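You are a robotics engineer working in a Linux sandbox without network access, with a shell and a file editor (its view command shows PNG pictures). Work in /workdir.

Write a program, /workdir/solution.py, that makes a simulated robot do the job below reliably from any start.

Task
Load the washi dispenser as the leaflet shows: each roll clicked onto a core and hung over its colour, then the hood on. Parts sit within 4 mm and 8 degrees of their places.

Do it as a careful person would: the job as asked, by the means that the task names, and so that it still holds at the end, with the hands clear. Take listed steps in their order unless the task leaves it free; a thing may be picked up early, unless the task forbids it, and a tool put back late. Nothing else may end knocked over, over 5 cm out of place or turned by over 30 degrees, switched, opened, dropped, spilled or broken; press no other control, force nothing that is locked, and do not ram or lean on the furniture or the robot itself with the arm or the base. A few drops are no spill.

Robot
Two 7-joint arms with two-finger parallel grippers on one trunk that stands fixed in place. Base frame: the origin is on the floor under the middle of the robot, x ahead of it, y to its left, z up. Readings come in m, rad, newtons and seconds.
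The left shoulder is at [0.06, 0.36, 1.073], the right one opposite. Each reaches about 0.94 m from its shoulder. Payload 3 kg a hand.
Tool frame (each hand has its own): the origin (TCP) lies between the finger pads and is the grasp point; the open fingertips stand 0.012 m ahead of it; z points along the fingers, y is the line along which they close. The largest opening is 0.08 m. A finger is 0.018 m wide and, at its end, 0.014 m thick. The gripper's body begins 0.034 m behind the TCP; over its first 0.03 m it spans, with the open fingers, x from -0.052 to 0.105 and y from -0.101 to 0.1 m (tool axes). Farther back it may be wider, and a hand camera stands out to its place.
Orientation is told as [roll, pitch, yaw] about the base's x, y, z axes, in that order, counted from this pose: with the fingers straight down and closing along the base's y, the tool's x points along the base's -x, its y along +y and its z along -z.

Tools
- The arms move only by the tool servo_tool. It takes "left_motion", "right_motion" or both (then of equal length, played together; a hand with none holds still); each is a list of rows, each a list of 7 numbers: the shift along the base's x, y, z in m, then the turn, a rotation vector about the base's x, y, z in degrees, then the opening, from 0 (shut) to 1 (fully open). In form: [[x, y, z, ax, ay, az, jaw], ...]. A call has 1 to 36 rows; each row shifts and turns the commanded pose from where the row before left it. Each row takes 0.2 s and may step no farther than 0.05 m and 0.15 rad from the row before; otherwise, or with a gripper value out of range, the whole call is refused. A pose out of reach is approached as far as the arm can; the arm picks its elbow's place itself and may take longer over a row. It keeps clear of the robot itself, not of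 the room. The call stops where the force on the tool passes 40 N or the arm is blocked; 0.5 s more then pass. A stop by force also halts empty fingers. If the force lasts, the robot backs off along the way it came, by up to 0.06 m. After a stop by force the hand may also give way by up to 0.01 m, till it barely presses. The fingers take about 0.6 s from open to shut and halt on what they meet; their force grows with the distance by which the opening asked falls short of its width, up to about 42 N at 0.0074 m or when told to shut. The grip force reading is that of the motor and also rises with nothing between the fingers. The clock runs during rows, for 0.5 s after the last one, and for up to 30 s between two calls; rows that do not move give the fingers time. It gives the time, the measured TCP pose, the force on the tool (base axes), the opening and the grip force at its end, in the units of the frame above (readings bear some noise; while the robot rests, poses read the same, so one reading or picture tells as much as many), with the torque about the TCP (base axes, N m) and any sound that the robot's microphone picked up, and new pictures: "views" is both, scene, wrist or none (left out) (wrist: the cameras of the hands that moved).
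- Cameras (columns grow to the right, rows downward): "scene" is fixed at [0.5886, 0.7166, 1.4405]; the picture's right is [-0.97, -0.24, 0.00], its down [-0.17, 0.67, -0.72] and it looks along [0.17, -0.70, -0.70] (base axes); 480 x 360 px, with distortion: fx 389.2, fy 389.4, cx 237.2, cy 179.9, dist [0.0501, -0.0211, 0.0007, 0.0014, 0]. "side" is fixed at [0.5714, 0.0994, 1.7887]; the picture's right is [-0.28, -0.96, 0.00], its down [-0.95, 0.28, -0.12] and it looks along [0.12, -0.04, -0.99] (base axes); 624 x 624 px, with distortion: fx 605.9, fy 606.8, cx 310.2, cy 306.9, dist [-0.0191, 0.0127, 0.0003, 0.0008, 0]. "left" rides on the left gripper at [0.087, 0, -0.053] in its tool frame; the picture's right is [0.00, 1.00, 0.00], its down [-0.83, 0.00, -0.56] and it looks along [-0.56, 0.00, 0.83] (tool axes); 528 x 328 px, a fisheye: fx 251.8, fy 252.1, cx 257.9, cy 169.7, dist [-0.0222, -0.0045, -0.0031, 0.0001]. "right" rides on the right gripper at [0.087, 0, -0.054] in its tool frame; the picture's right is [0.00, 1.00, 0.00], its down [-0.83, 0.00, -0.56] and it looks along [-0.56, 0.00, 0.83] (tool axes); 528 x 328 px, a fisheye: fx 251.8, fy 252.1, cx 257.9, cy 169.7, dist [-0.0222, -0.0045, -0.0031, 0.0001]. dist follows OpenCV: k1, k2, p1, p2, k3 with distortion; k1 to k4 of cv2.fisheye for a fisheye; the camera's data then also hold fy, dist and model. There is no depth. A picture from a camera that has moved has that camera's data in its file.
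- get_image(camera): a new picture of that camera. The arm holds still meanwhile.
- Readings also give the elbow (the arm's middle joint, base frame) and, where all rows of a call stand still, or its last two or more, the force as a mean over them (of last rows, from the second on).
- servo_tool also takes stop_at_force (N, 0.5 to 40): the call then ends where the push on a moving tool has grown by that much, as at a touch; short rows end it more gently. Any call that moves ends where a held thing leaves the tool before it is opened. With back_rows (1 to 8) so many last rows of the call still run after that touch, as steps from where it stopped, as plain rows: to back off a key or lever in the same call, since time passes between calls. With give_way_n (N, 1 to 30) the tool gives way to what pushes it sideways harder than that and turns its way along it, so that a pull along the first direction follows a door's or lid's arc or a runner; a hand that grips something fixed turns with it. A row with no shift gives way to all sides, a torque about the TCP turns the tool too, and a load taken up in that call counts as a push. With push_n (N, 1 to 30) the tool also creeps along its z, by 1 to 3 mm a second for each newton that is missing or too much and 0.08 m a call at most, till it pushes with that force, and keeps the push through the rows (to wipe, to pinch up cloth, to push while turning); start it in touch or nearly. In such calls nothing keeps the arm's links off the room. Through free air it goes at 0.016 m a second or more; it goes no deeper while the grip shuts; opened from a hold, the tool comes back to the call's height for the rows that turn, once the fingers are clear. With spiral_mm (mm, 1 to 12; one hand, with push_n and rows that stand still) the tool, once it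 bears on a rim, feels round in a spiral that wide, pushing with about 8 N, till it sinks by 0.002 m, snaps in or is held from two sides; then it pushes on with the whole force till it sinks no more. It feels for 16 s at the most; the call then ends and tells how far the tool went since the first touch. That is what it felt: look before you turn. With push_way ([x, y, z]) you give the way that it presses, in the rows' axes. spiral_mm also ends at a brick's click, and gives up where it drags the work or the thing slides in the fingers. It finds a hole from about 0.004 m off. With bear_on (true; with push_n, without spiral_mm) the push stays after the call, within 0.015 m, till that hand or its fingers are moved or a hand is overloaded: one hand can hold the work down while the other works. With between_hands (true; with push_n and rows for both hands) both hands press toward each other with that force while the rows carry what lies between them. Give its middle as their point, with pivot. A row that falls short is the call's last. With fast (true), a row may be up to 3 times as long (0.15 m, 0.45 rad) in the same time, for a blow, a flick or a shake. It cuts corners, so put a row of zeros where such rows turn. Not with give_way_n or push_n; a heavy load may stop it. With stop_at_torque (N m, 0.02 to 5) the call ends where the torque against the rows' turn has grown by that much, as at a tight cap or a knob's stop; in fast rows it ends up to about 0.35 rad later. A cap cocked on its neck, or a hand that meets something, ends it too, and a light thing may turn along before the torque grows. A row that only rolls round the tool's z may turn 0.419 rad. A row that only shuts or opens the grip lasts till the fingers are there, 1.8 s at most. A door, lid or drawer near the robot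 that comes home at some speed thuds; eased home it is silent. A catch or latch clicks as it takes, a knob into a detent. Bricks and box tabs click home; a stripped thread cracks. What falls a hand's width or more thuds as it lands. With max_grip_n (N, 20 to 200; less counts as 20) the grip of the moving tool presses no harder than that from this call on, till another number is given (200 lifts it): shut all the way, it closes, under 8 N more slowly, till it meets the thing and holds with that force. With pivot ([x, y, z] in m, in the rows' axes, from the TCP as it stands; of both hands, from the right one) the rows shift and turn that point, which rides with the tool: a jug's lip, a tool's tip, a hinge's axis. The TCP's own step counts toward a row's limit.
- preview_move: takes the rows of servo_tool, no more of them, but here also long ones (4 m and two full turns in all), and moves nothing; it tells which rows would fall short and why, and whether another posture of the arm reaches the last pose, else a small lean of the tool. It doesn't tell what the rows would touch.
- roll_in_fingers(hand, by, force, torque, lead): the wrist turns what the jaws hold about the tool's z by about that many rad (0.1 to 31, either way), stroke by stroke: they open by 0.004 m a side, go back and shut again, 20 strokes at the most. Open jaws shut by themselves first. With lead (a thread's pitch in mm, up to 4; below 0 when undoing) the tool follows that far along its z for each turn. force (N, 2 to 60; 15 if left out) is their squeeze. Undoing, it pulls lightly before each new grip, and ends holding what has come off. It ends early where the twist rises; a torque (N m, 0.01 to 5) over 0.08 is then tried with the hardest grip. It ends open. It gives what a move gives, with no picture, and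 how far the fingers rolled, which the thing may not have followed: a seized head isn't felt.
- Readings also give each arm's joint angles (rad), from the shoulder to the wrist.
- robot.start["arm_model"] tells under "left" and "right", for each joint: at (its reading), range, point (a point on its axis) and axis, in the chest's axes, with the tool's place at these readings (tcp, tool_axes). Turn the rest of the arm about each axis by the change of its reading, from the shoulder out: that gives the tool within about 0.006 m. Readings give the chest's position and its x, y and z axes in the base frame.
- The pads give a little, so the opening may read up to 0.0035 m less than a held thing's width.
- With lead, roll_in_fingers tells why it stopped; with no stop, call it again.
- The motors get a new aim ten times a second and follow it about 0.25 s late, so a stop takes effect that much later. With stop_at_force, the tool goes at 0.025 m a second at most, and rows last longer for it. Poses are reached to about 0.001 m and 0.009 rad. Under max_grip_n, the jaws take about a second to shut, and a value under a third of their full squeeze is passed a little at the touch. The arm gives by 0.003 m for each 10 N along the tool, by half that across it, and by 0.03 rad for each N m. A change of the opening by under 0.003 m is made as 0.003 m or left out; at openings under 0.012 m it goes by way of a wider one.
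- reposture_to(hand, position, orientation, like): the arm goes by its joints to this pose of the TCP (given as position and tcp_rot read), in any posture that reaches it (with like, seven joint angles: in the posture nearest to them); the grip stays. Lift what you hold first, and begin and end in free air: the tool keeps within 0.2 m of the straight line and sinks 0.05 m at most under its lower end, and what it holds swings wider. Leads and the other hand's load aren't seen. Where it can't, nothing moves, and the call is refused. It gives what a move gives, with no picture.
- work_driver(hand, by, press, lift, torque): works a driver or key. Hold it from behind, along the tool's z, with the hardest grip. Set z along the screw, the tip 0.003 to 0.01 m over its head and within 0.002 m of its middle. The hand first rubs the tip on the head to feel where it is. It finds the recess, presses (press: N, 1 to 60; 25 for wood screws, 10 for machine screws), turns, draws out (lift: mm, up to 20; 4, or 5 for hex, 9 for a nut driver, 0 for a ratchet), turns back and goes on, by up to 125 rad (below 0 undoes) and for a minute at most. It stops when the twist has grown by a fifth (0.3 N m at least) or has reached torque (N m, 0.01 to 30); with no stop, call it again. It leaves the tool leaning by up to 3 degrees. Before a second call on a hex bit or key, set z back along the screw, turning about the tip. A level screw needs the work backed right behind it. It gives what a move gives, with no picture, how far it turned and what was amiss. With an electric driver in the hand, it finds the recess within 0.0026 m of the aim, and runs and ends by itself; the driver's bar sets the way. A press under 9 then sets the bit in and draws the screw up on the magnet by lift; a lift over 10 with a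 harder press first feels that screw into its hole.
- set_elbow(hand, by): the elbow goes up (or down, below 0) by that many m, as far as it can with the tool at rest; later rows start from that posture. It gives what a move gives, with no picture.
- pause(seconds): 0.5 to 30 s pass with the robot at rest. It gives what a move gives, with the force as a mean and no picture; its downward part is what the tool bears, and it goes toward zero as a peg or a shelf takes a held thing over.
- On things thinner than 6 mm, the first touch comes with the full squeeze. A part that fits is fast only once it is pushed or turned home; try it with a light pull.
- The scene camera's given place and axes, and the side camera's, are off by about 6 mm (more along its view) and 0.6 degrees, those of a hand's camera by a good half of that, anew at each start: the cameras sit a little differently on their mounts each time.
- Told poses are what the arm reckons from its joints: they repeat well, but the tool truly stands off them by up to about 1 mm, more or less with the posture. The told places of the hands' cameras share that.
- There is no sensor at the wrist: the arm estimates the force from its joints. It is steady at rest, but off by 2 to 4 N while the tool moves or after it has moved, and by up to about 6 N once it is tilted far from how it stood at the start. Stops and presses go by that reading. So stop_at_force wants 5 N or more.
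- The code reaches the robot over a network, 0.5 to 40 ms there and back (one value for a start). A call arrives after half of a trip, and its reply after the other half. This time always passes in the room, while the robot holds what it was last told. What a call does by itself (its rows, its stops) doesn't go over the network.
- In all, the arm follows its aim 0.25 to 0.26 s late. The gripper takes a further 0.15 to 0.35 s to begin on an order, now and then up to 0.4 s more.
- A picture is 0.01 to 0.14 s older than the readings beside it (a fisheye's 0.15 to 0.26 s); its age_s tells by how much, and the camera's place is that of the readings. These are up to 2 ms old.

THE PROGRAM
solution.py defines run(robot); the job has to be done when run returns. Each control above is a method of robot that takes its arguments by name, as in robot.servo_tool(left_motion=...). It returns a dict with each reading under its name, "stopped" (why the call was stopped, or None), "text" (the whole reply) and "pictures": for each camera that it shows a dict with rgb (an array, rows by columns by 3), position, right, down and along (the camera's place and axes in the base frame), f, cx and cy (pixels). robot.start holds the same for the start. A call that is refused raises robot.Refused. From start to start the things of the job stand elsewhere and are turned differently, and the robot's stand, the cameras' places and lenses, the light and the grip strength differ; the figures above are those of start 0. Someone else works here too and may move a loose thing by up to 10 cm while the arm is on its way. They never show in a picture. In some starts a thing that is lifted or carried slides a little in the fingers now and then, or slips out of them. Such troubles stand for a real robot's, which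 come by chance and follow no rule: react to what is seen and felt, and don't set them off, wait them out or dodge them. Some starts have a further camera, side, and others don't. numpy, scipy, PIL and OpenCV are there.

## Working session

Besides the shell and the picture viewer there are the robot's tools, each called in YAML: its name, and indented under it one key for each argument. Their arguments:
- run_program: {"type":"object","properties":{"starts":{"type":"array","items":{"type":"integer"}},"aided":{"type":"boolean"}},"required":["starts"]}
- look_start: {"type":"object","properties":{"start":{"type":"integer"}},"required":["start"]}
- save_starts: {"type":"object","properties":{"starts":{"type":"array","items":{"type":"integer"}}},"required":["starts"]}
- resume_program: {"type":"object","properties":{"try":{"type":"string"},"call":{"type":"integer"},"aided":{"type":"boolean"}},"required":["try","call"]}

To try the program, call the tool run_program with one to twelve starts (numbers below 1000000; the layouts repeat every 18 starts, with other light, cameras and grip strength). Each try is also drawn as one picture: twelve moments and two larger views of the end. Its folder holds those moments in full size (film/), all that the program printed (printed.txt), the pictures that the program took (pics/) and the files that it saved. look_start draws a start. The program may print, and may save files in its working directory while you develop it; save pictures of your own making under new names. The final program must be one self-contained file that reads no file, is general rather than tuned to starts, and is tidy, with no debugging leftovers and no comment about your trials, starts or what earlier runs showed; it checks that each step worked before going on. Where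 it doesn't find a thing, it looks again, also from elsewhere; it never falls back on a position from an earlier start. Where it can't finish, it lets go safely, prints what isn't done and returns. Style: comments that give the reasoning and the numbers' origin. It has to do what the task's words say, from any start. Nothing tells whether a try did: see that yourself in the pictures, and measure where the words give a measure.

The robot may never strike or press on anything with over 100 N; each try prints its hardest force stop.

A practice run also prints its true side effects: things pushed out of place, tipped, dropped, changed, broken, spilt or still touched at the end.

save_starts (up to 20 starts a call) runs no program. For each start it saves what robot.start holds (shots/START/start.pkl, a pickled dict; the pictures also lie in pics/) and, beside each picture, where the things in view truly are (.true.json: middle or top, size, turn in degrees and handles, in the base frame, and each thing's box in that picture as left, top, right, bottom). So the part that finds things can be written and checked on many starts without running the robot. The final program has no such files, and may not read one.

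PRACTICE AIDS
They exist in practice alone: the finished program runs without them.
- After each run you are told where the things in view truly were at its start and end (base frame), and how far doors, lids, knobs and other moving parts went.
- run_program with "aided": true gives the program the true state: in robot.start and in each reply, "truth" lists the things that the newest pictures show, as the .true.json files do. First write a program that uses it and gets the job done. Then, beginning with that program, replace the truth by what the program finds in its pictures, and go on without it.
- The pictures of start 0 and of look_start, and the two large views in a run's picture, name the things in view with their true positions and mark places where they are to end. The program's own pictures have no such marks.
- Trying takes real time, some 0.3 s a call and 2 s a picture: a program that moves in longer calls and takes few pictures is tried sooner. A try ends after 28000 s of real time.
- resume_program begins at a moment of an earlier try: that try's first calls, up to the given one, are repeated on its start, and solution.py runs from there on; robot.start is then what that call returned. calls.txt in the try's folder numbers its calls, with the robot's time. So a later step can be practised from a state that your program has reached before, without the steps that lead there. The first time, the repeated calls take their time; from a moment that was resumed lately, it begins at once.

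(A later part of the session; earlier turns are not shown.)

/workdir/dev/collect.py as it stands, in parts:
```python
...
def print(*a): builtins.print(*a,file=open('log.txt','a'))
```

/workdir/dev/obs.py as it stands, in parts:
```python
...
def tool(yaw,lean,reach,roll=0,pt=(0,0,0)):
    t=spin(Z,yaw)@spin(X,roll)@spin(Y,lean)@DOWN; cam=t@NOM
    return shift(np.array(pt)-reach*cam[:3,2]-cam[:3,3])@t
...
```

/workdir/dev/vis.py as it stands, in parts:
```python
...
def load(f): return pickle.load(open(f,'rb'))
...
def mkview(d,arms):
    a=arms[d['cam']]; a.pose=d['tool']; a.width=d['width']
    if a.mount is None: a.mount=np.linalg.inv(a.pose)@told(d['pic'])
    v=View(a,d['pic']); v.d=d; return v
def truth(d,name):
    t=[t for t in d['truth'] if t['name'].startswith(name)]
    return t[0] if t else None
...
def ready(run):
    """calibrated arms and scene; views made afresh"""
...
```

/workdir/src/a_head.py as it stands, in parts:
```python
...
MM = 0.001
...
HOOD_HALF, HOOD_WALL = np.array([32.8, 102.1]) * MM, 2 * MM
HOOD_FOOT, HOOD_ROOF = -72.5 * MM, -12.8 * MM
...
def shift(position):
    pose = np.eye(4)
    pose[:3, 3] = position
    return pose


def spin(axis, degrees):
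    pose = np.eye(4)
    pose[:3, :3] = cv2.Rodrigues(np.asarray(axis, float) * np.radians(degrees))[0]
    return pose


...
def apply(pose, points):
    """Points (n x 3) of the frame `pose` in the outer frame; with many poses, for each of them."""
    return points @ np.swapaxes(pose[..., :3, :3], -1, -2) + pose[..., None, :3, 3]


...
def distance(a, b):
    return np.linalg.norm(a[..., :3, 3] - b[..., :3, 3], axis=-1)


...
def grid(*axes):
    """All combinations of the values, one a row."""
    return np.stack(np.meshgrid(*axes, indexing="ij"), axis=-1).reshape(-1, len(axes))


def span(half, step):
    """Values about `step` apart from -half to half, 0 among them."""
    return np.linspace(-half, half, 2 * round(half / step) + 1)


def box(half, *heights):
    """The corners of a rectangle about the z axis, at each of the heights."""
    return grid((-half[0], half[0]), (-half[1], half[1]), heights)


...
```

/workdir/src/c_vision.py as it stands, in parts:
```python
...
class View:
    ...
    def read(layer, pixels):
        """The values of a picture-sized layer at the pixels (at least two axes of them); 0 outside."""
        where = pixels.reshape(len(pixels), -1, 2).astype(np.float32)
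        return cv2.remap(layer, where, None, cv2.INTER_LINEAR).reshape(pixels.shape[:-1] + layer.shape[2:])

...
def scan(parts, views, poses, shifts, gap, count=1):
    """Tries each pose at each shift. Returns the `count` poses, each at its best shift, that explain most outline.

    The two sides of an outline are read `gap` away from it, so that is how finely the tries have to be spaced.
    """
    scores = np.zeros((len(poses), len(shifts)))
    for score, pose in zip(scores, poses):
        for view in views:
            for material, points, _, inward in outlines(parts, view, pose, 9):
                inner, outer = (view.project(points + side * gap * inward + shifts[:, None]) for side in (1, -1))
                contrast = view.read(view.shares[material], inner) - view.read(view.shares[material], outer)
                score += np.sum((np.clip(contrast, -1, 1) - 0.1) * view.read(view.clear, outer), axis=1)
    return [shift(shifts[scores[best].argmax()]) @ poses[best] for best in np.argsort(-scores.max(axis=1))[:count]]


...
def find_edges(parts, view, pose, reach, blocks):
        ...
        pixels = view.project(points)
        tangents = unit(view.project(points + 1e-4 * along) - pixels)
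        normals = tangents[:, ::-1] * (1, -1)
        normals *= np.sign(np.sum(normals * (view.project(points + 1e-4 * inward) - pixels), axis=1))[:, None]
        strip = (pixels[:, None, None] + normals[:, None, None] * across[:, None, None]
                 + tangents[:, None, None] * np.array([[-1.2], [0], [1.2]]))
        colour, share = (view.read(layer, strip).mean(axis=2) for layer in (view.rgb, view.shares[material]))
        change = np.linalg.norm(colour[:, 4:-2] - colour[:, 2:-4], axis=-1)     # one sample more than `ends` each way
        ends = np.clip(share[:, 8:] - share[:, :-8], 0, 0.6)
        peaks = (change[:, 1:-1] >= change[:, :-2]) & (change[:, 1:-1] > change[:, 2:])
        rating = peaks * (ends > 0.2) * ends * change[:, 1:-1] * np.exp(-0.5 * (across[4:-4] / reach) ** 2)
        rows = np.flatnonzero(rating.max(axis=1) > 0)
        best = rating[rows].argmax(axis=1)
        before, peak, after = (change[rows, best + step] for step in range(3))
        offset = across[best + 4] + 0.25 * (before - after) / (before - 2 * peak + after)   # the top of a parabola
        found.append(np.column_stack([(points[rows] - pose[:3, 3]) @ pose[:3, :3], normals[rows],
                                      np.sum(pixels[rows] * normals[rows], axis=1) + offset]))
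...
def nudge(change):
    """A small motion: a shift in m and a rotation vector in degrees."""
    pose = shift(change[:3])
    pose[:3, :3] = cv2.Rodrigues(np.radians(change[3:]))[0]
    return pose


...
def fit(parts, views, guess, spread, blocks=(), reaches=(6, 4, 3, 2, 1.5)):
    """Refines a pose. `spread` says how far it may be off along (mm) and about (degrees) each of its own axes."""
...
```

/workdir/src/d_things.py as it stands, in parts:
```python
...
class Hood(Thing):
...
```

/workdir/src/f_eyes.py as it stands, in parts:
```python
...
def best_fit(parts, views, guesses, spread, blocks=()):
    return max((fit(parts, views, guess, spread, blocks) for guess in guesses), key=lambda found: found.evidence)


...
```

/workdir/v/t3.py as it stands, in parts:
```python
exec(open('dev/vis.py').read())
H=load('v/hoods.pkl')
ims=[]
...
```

View /workdir/v/m.png

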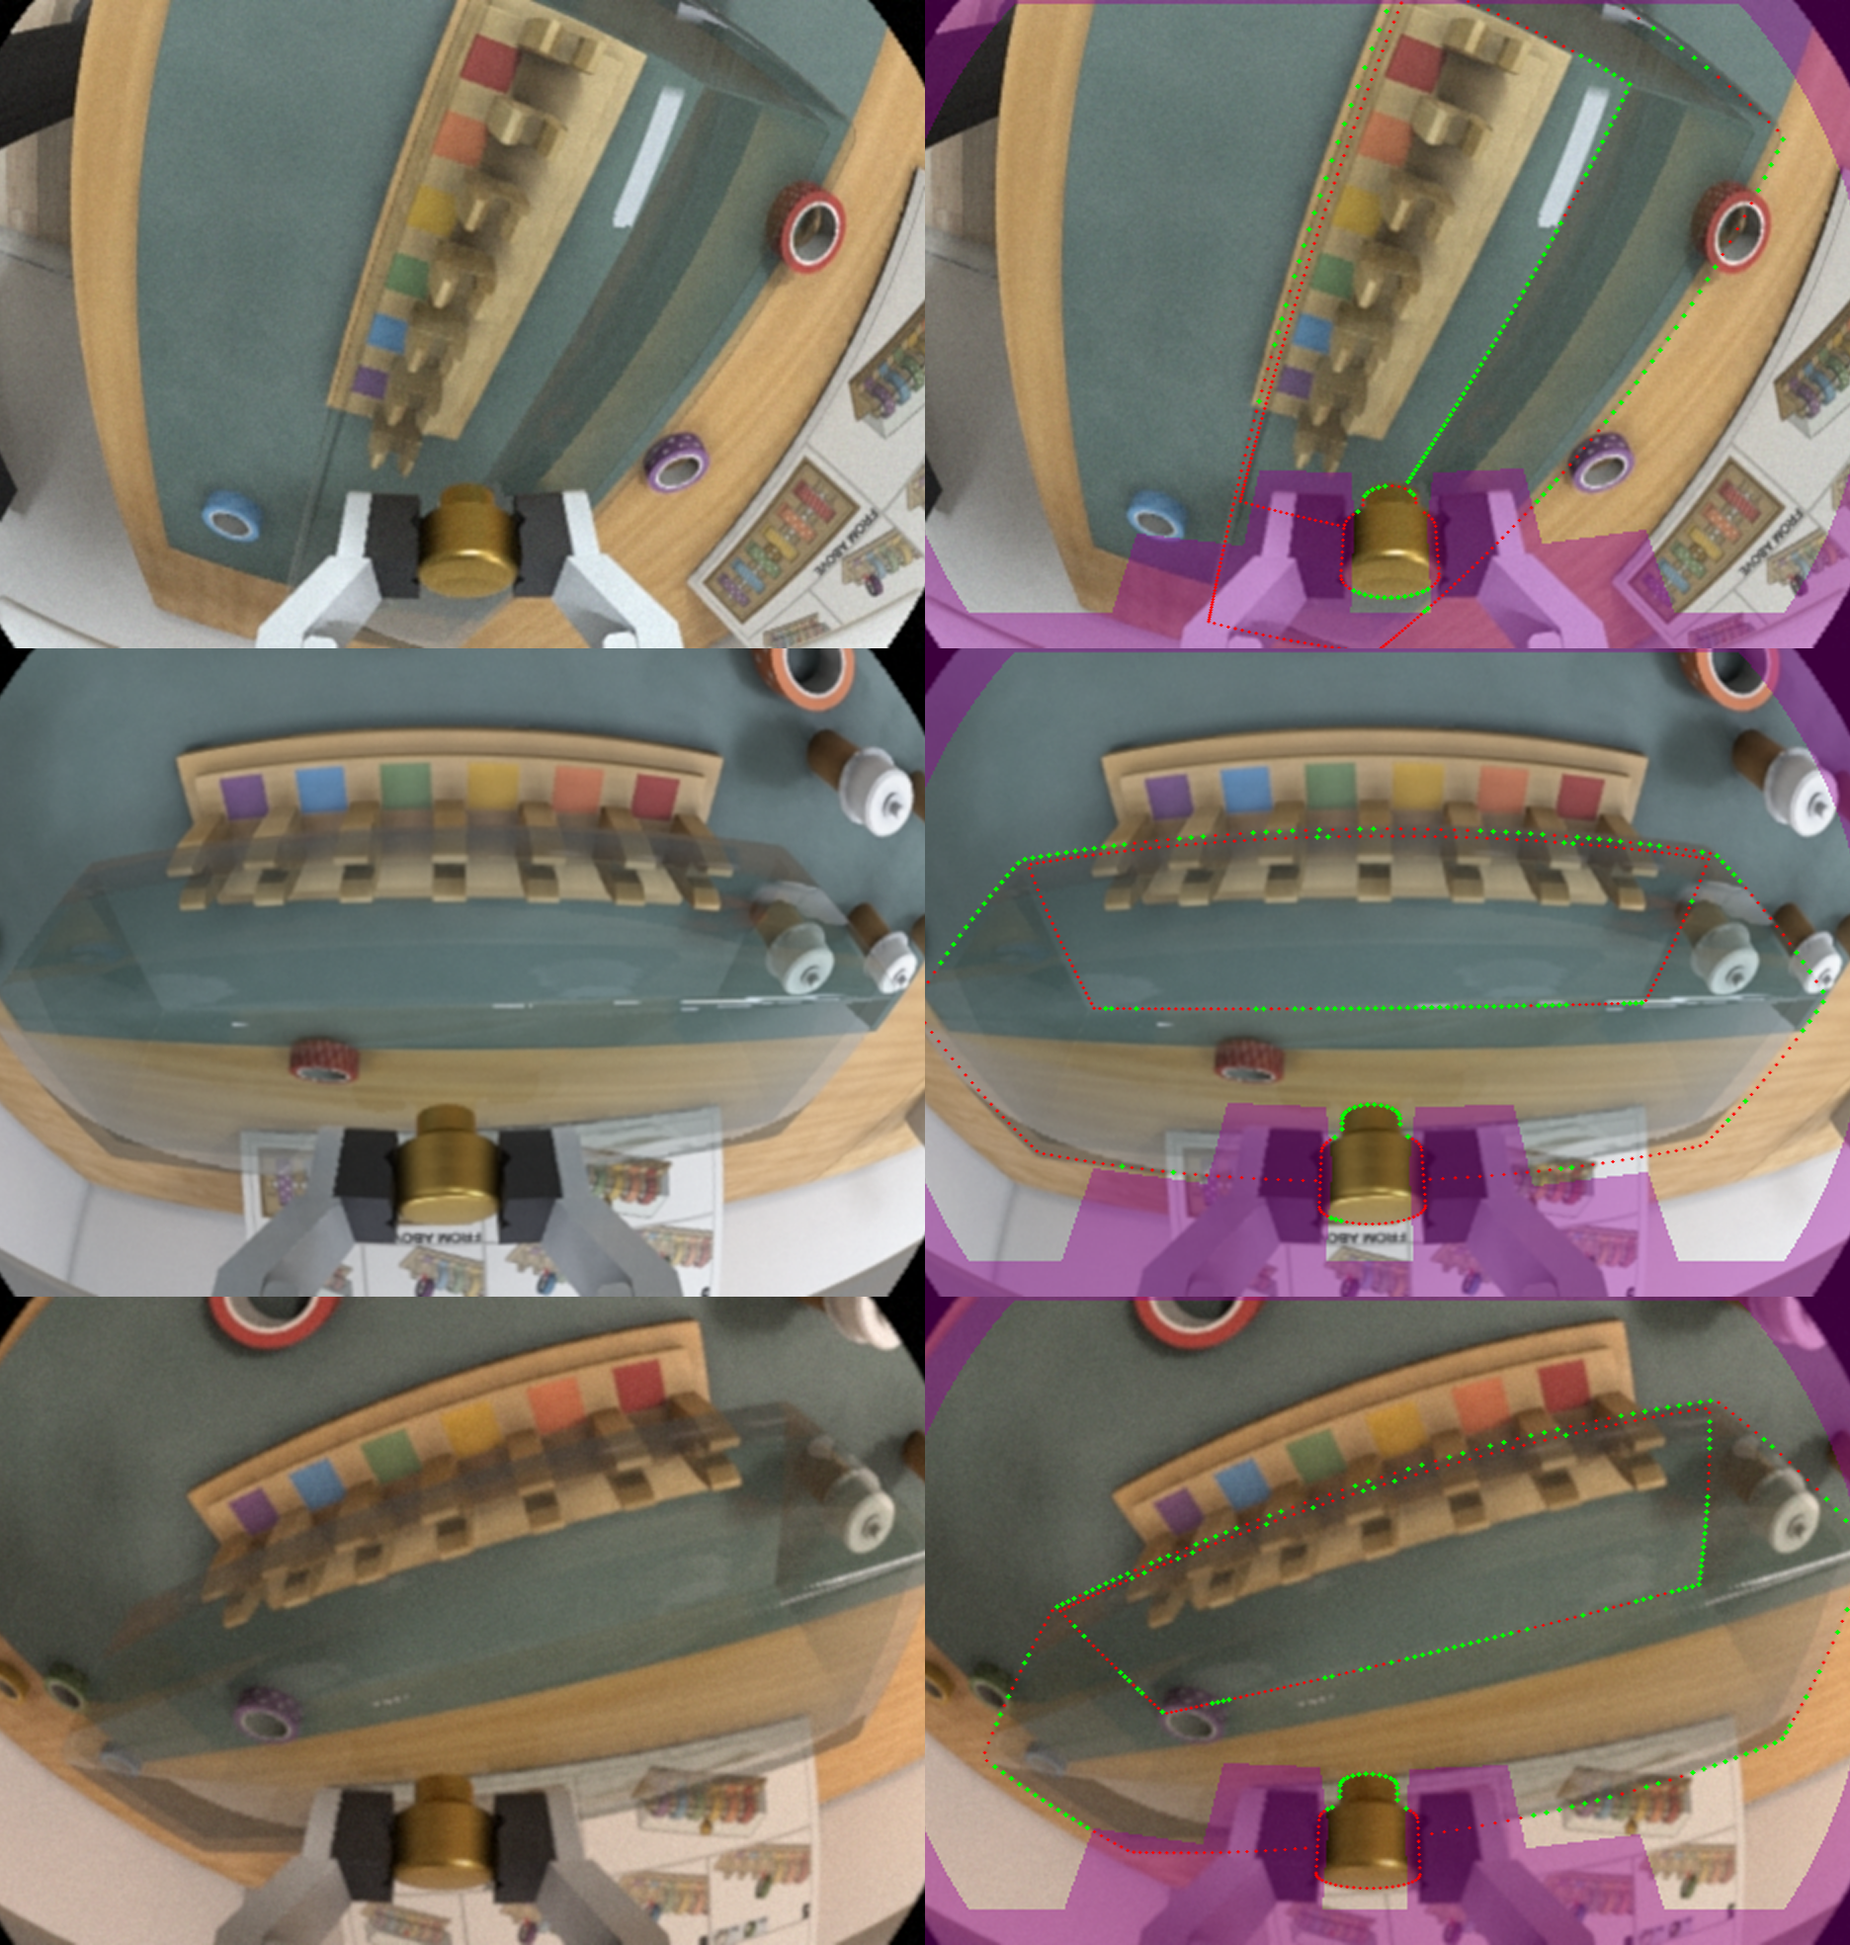

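```bash
cd /workdir && export OMP_NUM_THREADS=1 OPENBLAS_NUM_THREADS=1 && cat > v/t4.py <<'E'
import sys
exec(open('dev/vis.py').read())
CAP=2.1; NG=2; SP=(0.6,0.6,0.6,0.4,0.6,0.4); RE=(2,1.5,1.5); INNER=True; GAP=1.0; YAW=(0,); BIAS=1.0; VERB=True
for k in sys.argv[1:]: exec(k)
s=open('src/c_vision.py').read()
s=s.replace("score += np.sum((np.clip(contrast, -1, 1) - 0.1)","contrast=contrast*(np.abs(contrast)<CAP); score += np.sum((np.clip(contrast, -1, 1) - 0.1)")
s=s.replace("ends = np.clip(share[:, 8:] - share[:, :-8], 0, 0.6)","ends = share[:, 8:] - share[:, :-8]; ends=np.clip(ends,0,0.6)*(ends<CAP)")
exec(s)
H=[h for h in load('v/hoods.pkl') if h[3] and not (h[4]=='cover')]
rng=np.random.default_rng(0)
RIM=box(HOOD_HALF,HOOD_FOOT)
def err(P,R):
    e=(apply(P,RIM)-apply(R,RIM))@R[:3,:3]*1000; return np.abs(e[:,0]).max(),np.abs(e[:,1]).max(),np.abs(e[:,2].mean())
V=[]
for h in H:
    arms,D,eyes=ready(h[0]); d=D[h[1]]; v=mkview(d,arms); V.append((h,v))
parts=Hood.parts()
if not INNER: parts=[parts[0],*parts[2:]]
E=[];t0=time.time()
for h,v in V:
  es=[]
  for rep in range(6):
    G=shift(rng.normal(0,0.5,3)*MM+Z*(rep%2)*rng.uniform(0,8)*MM)@h[2]@nudge(np.r_[0,0,0,rng.normal(0,(0.3,0.3,0.3))])
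    G0=G; ax=G[:3,:3].T@v.tool[:3,1]; G=G@spin(ax,rng.uniform(-2.5,2.5)*(rep>1))
    k,=scan(KNOB_PARTS,[v],[G],grid((0,),(0,),np.arange(-12,3)*MM),1.5*MM)
    k=fit(KNOB_PARTS,[v],k,(.4,.4,2,0,0,0),reaches=(3,2,1.5)).pose
    poses=[k@spin(ax,t)@spin(Z,y) for t in span(3,0.5) for y in YAW]
    g=[k,*scan(parts,[v],poses,np.zeros((1,3)),GAP*MM,count=NG)]
    fs=[fit(parts,[v],x,SP,reaches=RE) for x in g]; fs[0].evidence*=BIAS
    f=max(fs,key=lambda f:f.evidence)
    es.append([*err(f.pose,h[2]),f.agreement,*err(G,h[2])[:2]])
  E+=es
  if VERB and np.max(es,0)[:2].max()>1.6: print(h[0][5:],h[1],round(h[5],2),np.round(es,1)[:,:4].tolist())
E=np.array(E); print(sys.argv[1:],'mean',E.mean(0).round(2),'bad',np.mean((E[:,0]>2)|(E[:,1]>1.5)),'prior bad',np.mean((E[:,4]>2)|(E[:,5]>1.5)),'minag',E[:,3].min().round(2),'t',round((time.time()-t0)/len(E),2))
E
(python v/t4.py > v/o1.txt &  python v/t4.py CAP=9 > v/o2.txt; wait); cat v/o1.txt v/o2.txt;  (python v/t4.py "YAW=(-1,0,1)" > v/o1.txt &  python v/t4.py "RE=(3,2,1.5)" > v/o2.txt; wait); cat v/o1.txt v/o2.txt
```

```text
009_start28 19 0.49 [[1.6, 1.0, 0.8, 0.5], [0.9, 1.0, 0.7, 0.5], [2.4, 1.9, 0.5, 0.5], [0.6, 2.3, 0.8, 0.5], [2.5, 5.4, 0.0, 0.5], [1.7, 1.0, 0.8, 0.5]]
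[] mean [0.17 0.2  0.09 0.6  1.3  1.02] bad 0.03571428571428571 prior bad 0.36904761904761907 minag 0.41 t 0.07
009_start28 19 0.49 [[1.5, 1.0, 0.7, 0.5], [1.0, 1.0, 0.7, 0.6], [2.4, 1.9, 0.5, 0.5], [2.0, 1.1, 0.9, 0.5], [2.5, 5.6, 0.0, 0.5], [1.8, 1.0, 0.8, 0.5]]
['CAP=9'] mean [0.18 0.2  0.09 0.63 1.3  1.02] bad 0.03571428571428571 prior bad 0.36904761904761907 minag 0.42 t 0.07
009_start28 19 0.49 [[1.6, 1.0, 0.8, 0.5], [0.9, 1.0, 0.7, 0.5], [2.4, 1.9, 0.5, 0.5], [0.6, 2.3, 0.8, 0.5], [2.5, 5.4, 0.0, 0.5], [1.7, 1.0, 0.8, 0.5]]
009_start34 19 0.34 [[0.1, 0.6, 0.3, 0.4], [0.1, 0.5, 0.3, 0.4], [0.2, 0.7, 0.3, 0.4], [2.3, 0.8, 0.8, 0.5], [2.4, 0.8, 0.8, 0.5], [0.1, 0.4, 0.3, 0.4]]
['YAW=(-1,0,1)'] mean [0.23 0.22 0.1  0.6  1.3  1.02] bad 0.05952380952380952 prior bad 0.36904761904761907 minag 0.41 t 0.11
009_start28 19 0.49 [[1.3, 1.0, 0.7, 0.5], [0.4, 1.0, 0.5, 0.5], [3.6, 6.1, 0.7, 0.5], [0.6, 1.1, 0.5, 0.5], [2.7, 0.7, 0.1, 0.5], [0.6, 1.1, 0.5, 0.5]]
['RE=(3,2,1.5)'] mean [0.17 0.2  0.07 0.6  1.3  1.02] bad 0.023809523809523808 prior bad 0.36904761904761907 minag 0.43 t 0.07
```

```bash
cd /workdir && export OMP_NUM_THREADS=1 OPENBLAS_NUM_THREADS=1 && cat > v/t5.py <<'E'
import sys
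exec(open('dev/vis.py').read())
H=[h for h in load('v/hoods.pkl') if not h[3] and ('cover' in h[4] or '_do' in h[4]) and 'survey' not in h[4]]
rng=np.random.default_rng(0)
RIM=box(HOOD_HALF,HOOD_FOOT)
def err(P,R):
    e=(apply(P,RIM)-apply(R,RIM))@R[:3,:3]*1000; return np.abs(e[:,0]).max(),np.abs(e[:,1]).max(),np.abs(e[:,2].mean())
parts=Hood.parts()
def old(views,G):
    shifted = scan(parts, views, [G], grid(span(0.016, 0.002), span(0.016, 0.002), (0,)), 2 * MM)
    return best_fit(parts, views, [G, *shifted], Hood.spread)
def new(views,G):
    k,=scan(KNOB_PARTS,views,[G],grid(span(0.016, 0.002), span(0.016, 0.002), (0,)), 2 * MM)
    k=fit(KNOB_PARTS,views,k,(2,2,1,0,0,0),reaches=(4,3,2,1.5)).pose
    poses=[k@spin(Z,y)@spin(Y,t) for y in span(3,1.5) for t in span(4.5,1.5)]
    g=[k,*scan(parts,views,poses,np.zeros((1,3)),1.5*MM,count=2)]
    return max((fit(parts,views,x,(1.5,1.5,1.5,1,1,1),reaches=(3,2,1.5)) for x in g),key=lambda f:f.evidence)
R={}
for h in H[int(sys.argv[1])::2]:
    arms,D,eyes=ready(h[0]); d=D[h[1]]; v=mkview(d,arms); t=truth(d,'dust')
    seated=t['centre'][2]>0.793 and '006' in h[0] and h[1]>len(D)-4
    for name,fn in(('old',old),('new',new)):
        es=[]
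        for rep in range(3):
            G=shift(rng.normal(0,(1,1,0.7))*MM+(rep==2)*rng.uniform(-10,10,3)*(1,1,0)*MM)@h[2]@nudge(np.r_[0,0,0,rng.normal(0,(0.5,1.5,1))])
            f=fn([v],G); es.append([*err(f.pose,h[2]),distance(f.pose,h[2])*1000,f.agreement])
        R.setdefault((name,seated),[]).extend(es)
        if np.max(es,0)[:4].max()>2: print(name,seated,h[0][5:],h[1],h[4],round(h[5],2),np.round(es,1).tolist())
for k,E in R.items(): E=np.array(E); print(k,len(E),E.mean(0).round(2),np.mean(E[:,:4].max(1)>2).round(2),E[:,4].min().round(2))
E
(python v/t5.py 0 > v/o1.txt &  python v/t5.py 1 > v/o2.txt; wait); cat v/o1.txt v/o2.txt
```

```text
new False 006_start0 17 carry_set_down_stand 0.87 [[14.1, 0.9, 0.1, 17.8, 0.3], [3.3, 0.9, 0.0, 2.4, 0.7], [24.5, 6.9, 2.7, 25.8, 0.1]]
old True 006_start2 62 cover 0.47 [[8.1, 5.3, 0.3, 7.3, 0.6], [7.6, 6.0, 0.0, 10.0, 0.5], [8.1, 0.8, 0.3, 5.0, 0.6]]
new True 006_start2 62 cover 0.47 [[10.0, 1.8, 1.1, 1.2, 0.5], [5.2, 1.0, 1.0, 1.5, 0.5], [0.1, 0.0, 0.0, 0.0, 0.5]]
new True 006_start2 64 look_cover 0.49 [[0.1, 0.1, 0.0, 0.1, 0.5], [8.7, 0.3, 0.4, 1.0, 0.6], [0.1, 0.0, 0.1, 0.3, 0.5]]
old True 006_start4 69 look_cover 0.5 [[0.1, 0.1, 0.0, 0.1, 0.5], [0.0, 0.1, 0.0, 0.1, 0.5], [11.1, 2.1, 0.3, 1.0, 0.4]]
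old True 006_start5 61 look_cover 0.49 [[0.0, 0.0, 0.0, 0.1, 0.5], [0.6, 0.6, 0.6, 2.3, 0.5], [0.0, 0.1, 0.2, 0.4, 0.5]]
old False 009_start28 17 _do_<module> 0.61 [[3.6, 1.8, 2.6, 2.7, 0.6], [3.5, 3.0, 2.8, 3.4, 0.7], [3.5, 3.0, 2.8, 3.4, 0.7]]
new False 009_start28 17 _do_<module> 0.61 [[3.6, 1.7, 2.5, 2.7, 0.6], [0.1, 0.2, 0.6, 1.0, 0.6], [0.8, 0.2, 0.5, 0.8, 0.6]]
old False 009_start35 15 look__do 0.75 [[0.2, 0.7, 0.4, 0.9, 0.7], [1.0, 3.1, 1.3, 4.0, 0.7], [1.1, 3.3, 1.2, 4.2, 0.7]]
('old', False) 108 [0.17 0.16 0.13 0.24 0.78] 0.05 0.63
('new', False) 108 [0.49 0.13 0.1  0.55 0.77] 0.04 0.14
('old', True) 12 [2.97 1.26 0.17 2.21 0.51] 0.42 0.38
('new', True) 12 [2.06 0.36 0.33 0.62 0.5 ] 0.25 0.48
old True 006_start2 63 look_cover 0.55 [[0.0, 0.0, 0.0, 0.0, 0.6], [0.0, 0.0, 0.0, 0.1, 0.6], [9.7, 1.1, 0.1, 0.7, 0.5]]
old False 006_start3 15 carry_set_down_stand 0.63 [[3.7, 3.2, 7.2, 9.3, 0.7], [3.8, 3.7, 10.3, 11.0, 0.7], [3.5, 3.2, 7.5, 9.7, 0.7]]
new False 006_start3 15 carry_set_down_stand 0.63 [[19.0, 13.3, 1.3, 20.0, 0.2], [3.5, 12.0, 1.0, 18.9, 0.6], [26.2, 12.7, 2.2, 27.7, 0.1]]
old True 006_start4 68 cover 0.39 [[22.5, 3.9, 3.4, 21.5, 0.5], [1.0, 1.2, 1.1, 2.1, 0.4], [8.3, 2.2, 1.9, 5.6, 0.5]]
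new True 006_start4 68 cover 0.39 [[0.2, 0.2, 0.2, 0.3, 0.4], [10.1, 1.9, 2.6, 4.1, 0.5], [3.3, 1.0, 0.9, 1.6, 0.4]]
old True 006_start4 70 look_cover 0.5 [[7.4, 5.1, 0.8, 8.2, 0.5], [0.0, 0.0, 0.1, 0.2, 0.5], [23.6, 12.4, 2.7, 9.7, 0.4]]
new False 006_start5 42 pick_set_down_stand 0.59 [[3.0, 13.8, 0.4, 13.8, 0.5], [0.6, 14.4, 0.2, 14.3, 0.5], [2.5, 9.2, 0.4, 9.4, 0.5]]
old False 009_start25 14 look__do 0.7 [[0.9, 2.3, 0.3, 3.2, 0.7], [0.9, 2.3, 0.4, 3.3, 0.7], [0.9, 2.3, 0.4, 3.2, 0.7]]
new False 009_start25 14 look__do 0.7 [[0.9, 2.3, 0.4, 3.2, 0.7], [0.9, 2.3, 0.4, 3.3, 0.7], [0.9, 2.3, 0.5, 3.3, 0.7]]
old False 009_start28 14 look__do 0.6 [[0.0, 0.0, 0.0, 0.1, 0.6], [7.4, 1.6, 3.1, 3.3, 0.5], [0.0, 0.0, 0.0, 0.1, 0.6]]
new False 009_start28 14 look__do 0.6 [[0.1, 0.1, 0.2, 0.4, 0.6], [0.0, 0.0, 0.0, 0.0, 0.6], [1.0, 2.1, 1.2, 3.3, 0.6]]
old False 009_start28 18 pick__do 0.6 [[0.3, 0.1, 0.3, 0.4, 0.6], [3.5, 1.4, 2.9, 3.1, 0.6], [3.5, 1.4, 2.9, 3.1, 0.6]]
new False 009_start28 18 pick__do 0.6 [[3.5, 1.4, 2.9, 3.1, 0.6], [0.9, 0.2, 0.5, 0.7, 0.6], [0.4, 0.2, 0.3, 0.5, 0.6]]
('old', False) 102 [0.33 0.24 0.38 0.56 0.76] 0.09 0.47
('new', False) 102 [0.68 0.88 0.15 1.27 0.75] 0.11 0.13
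('old', True) 15 [4.85 1.77 0.73 3.27 0.52] 0.4 0.36
('new', True) 15 [0.96 0.32 0.35 0.62 0.52] 0.13 0.38
```

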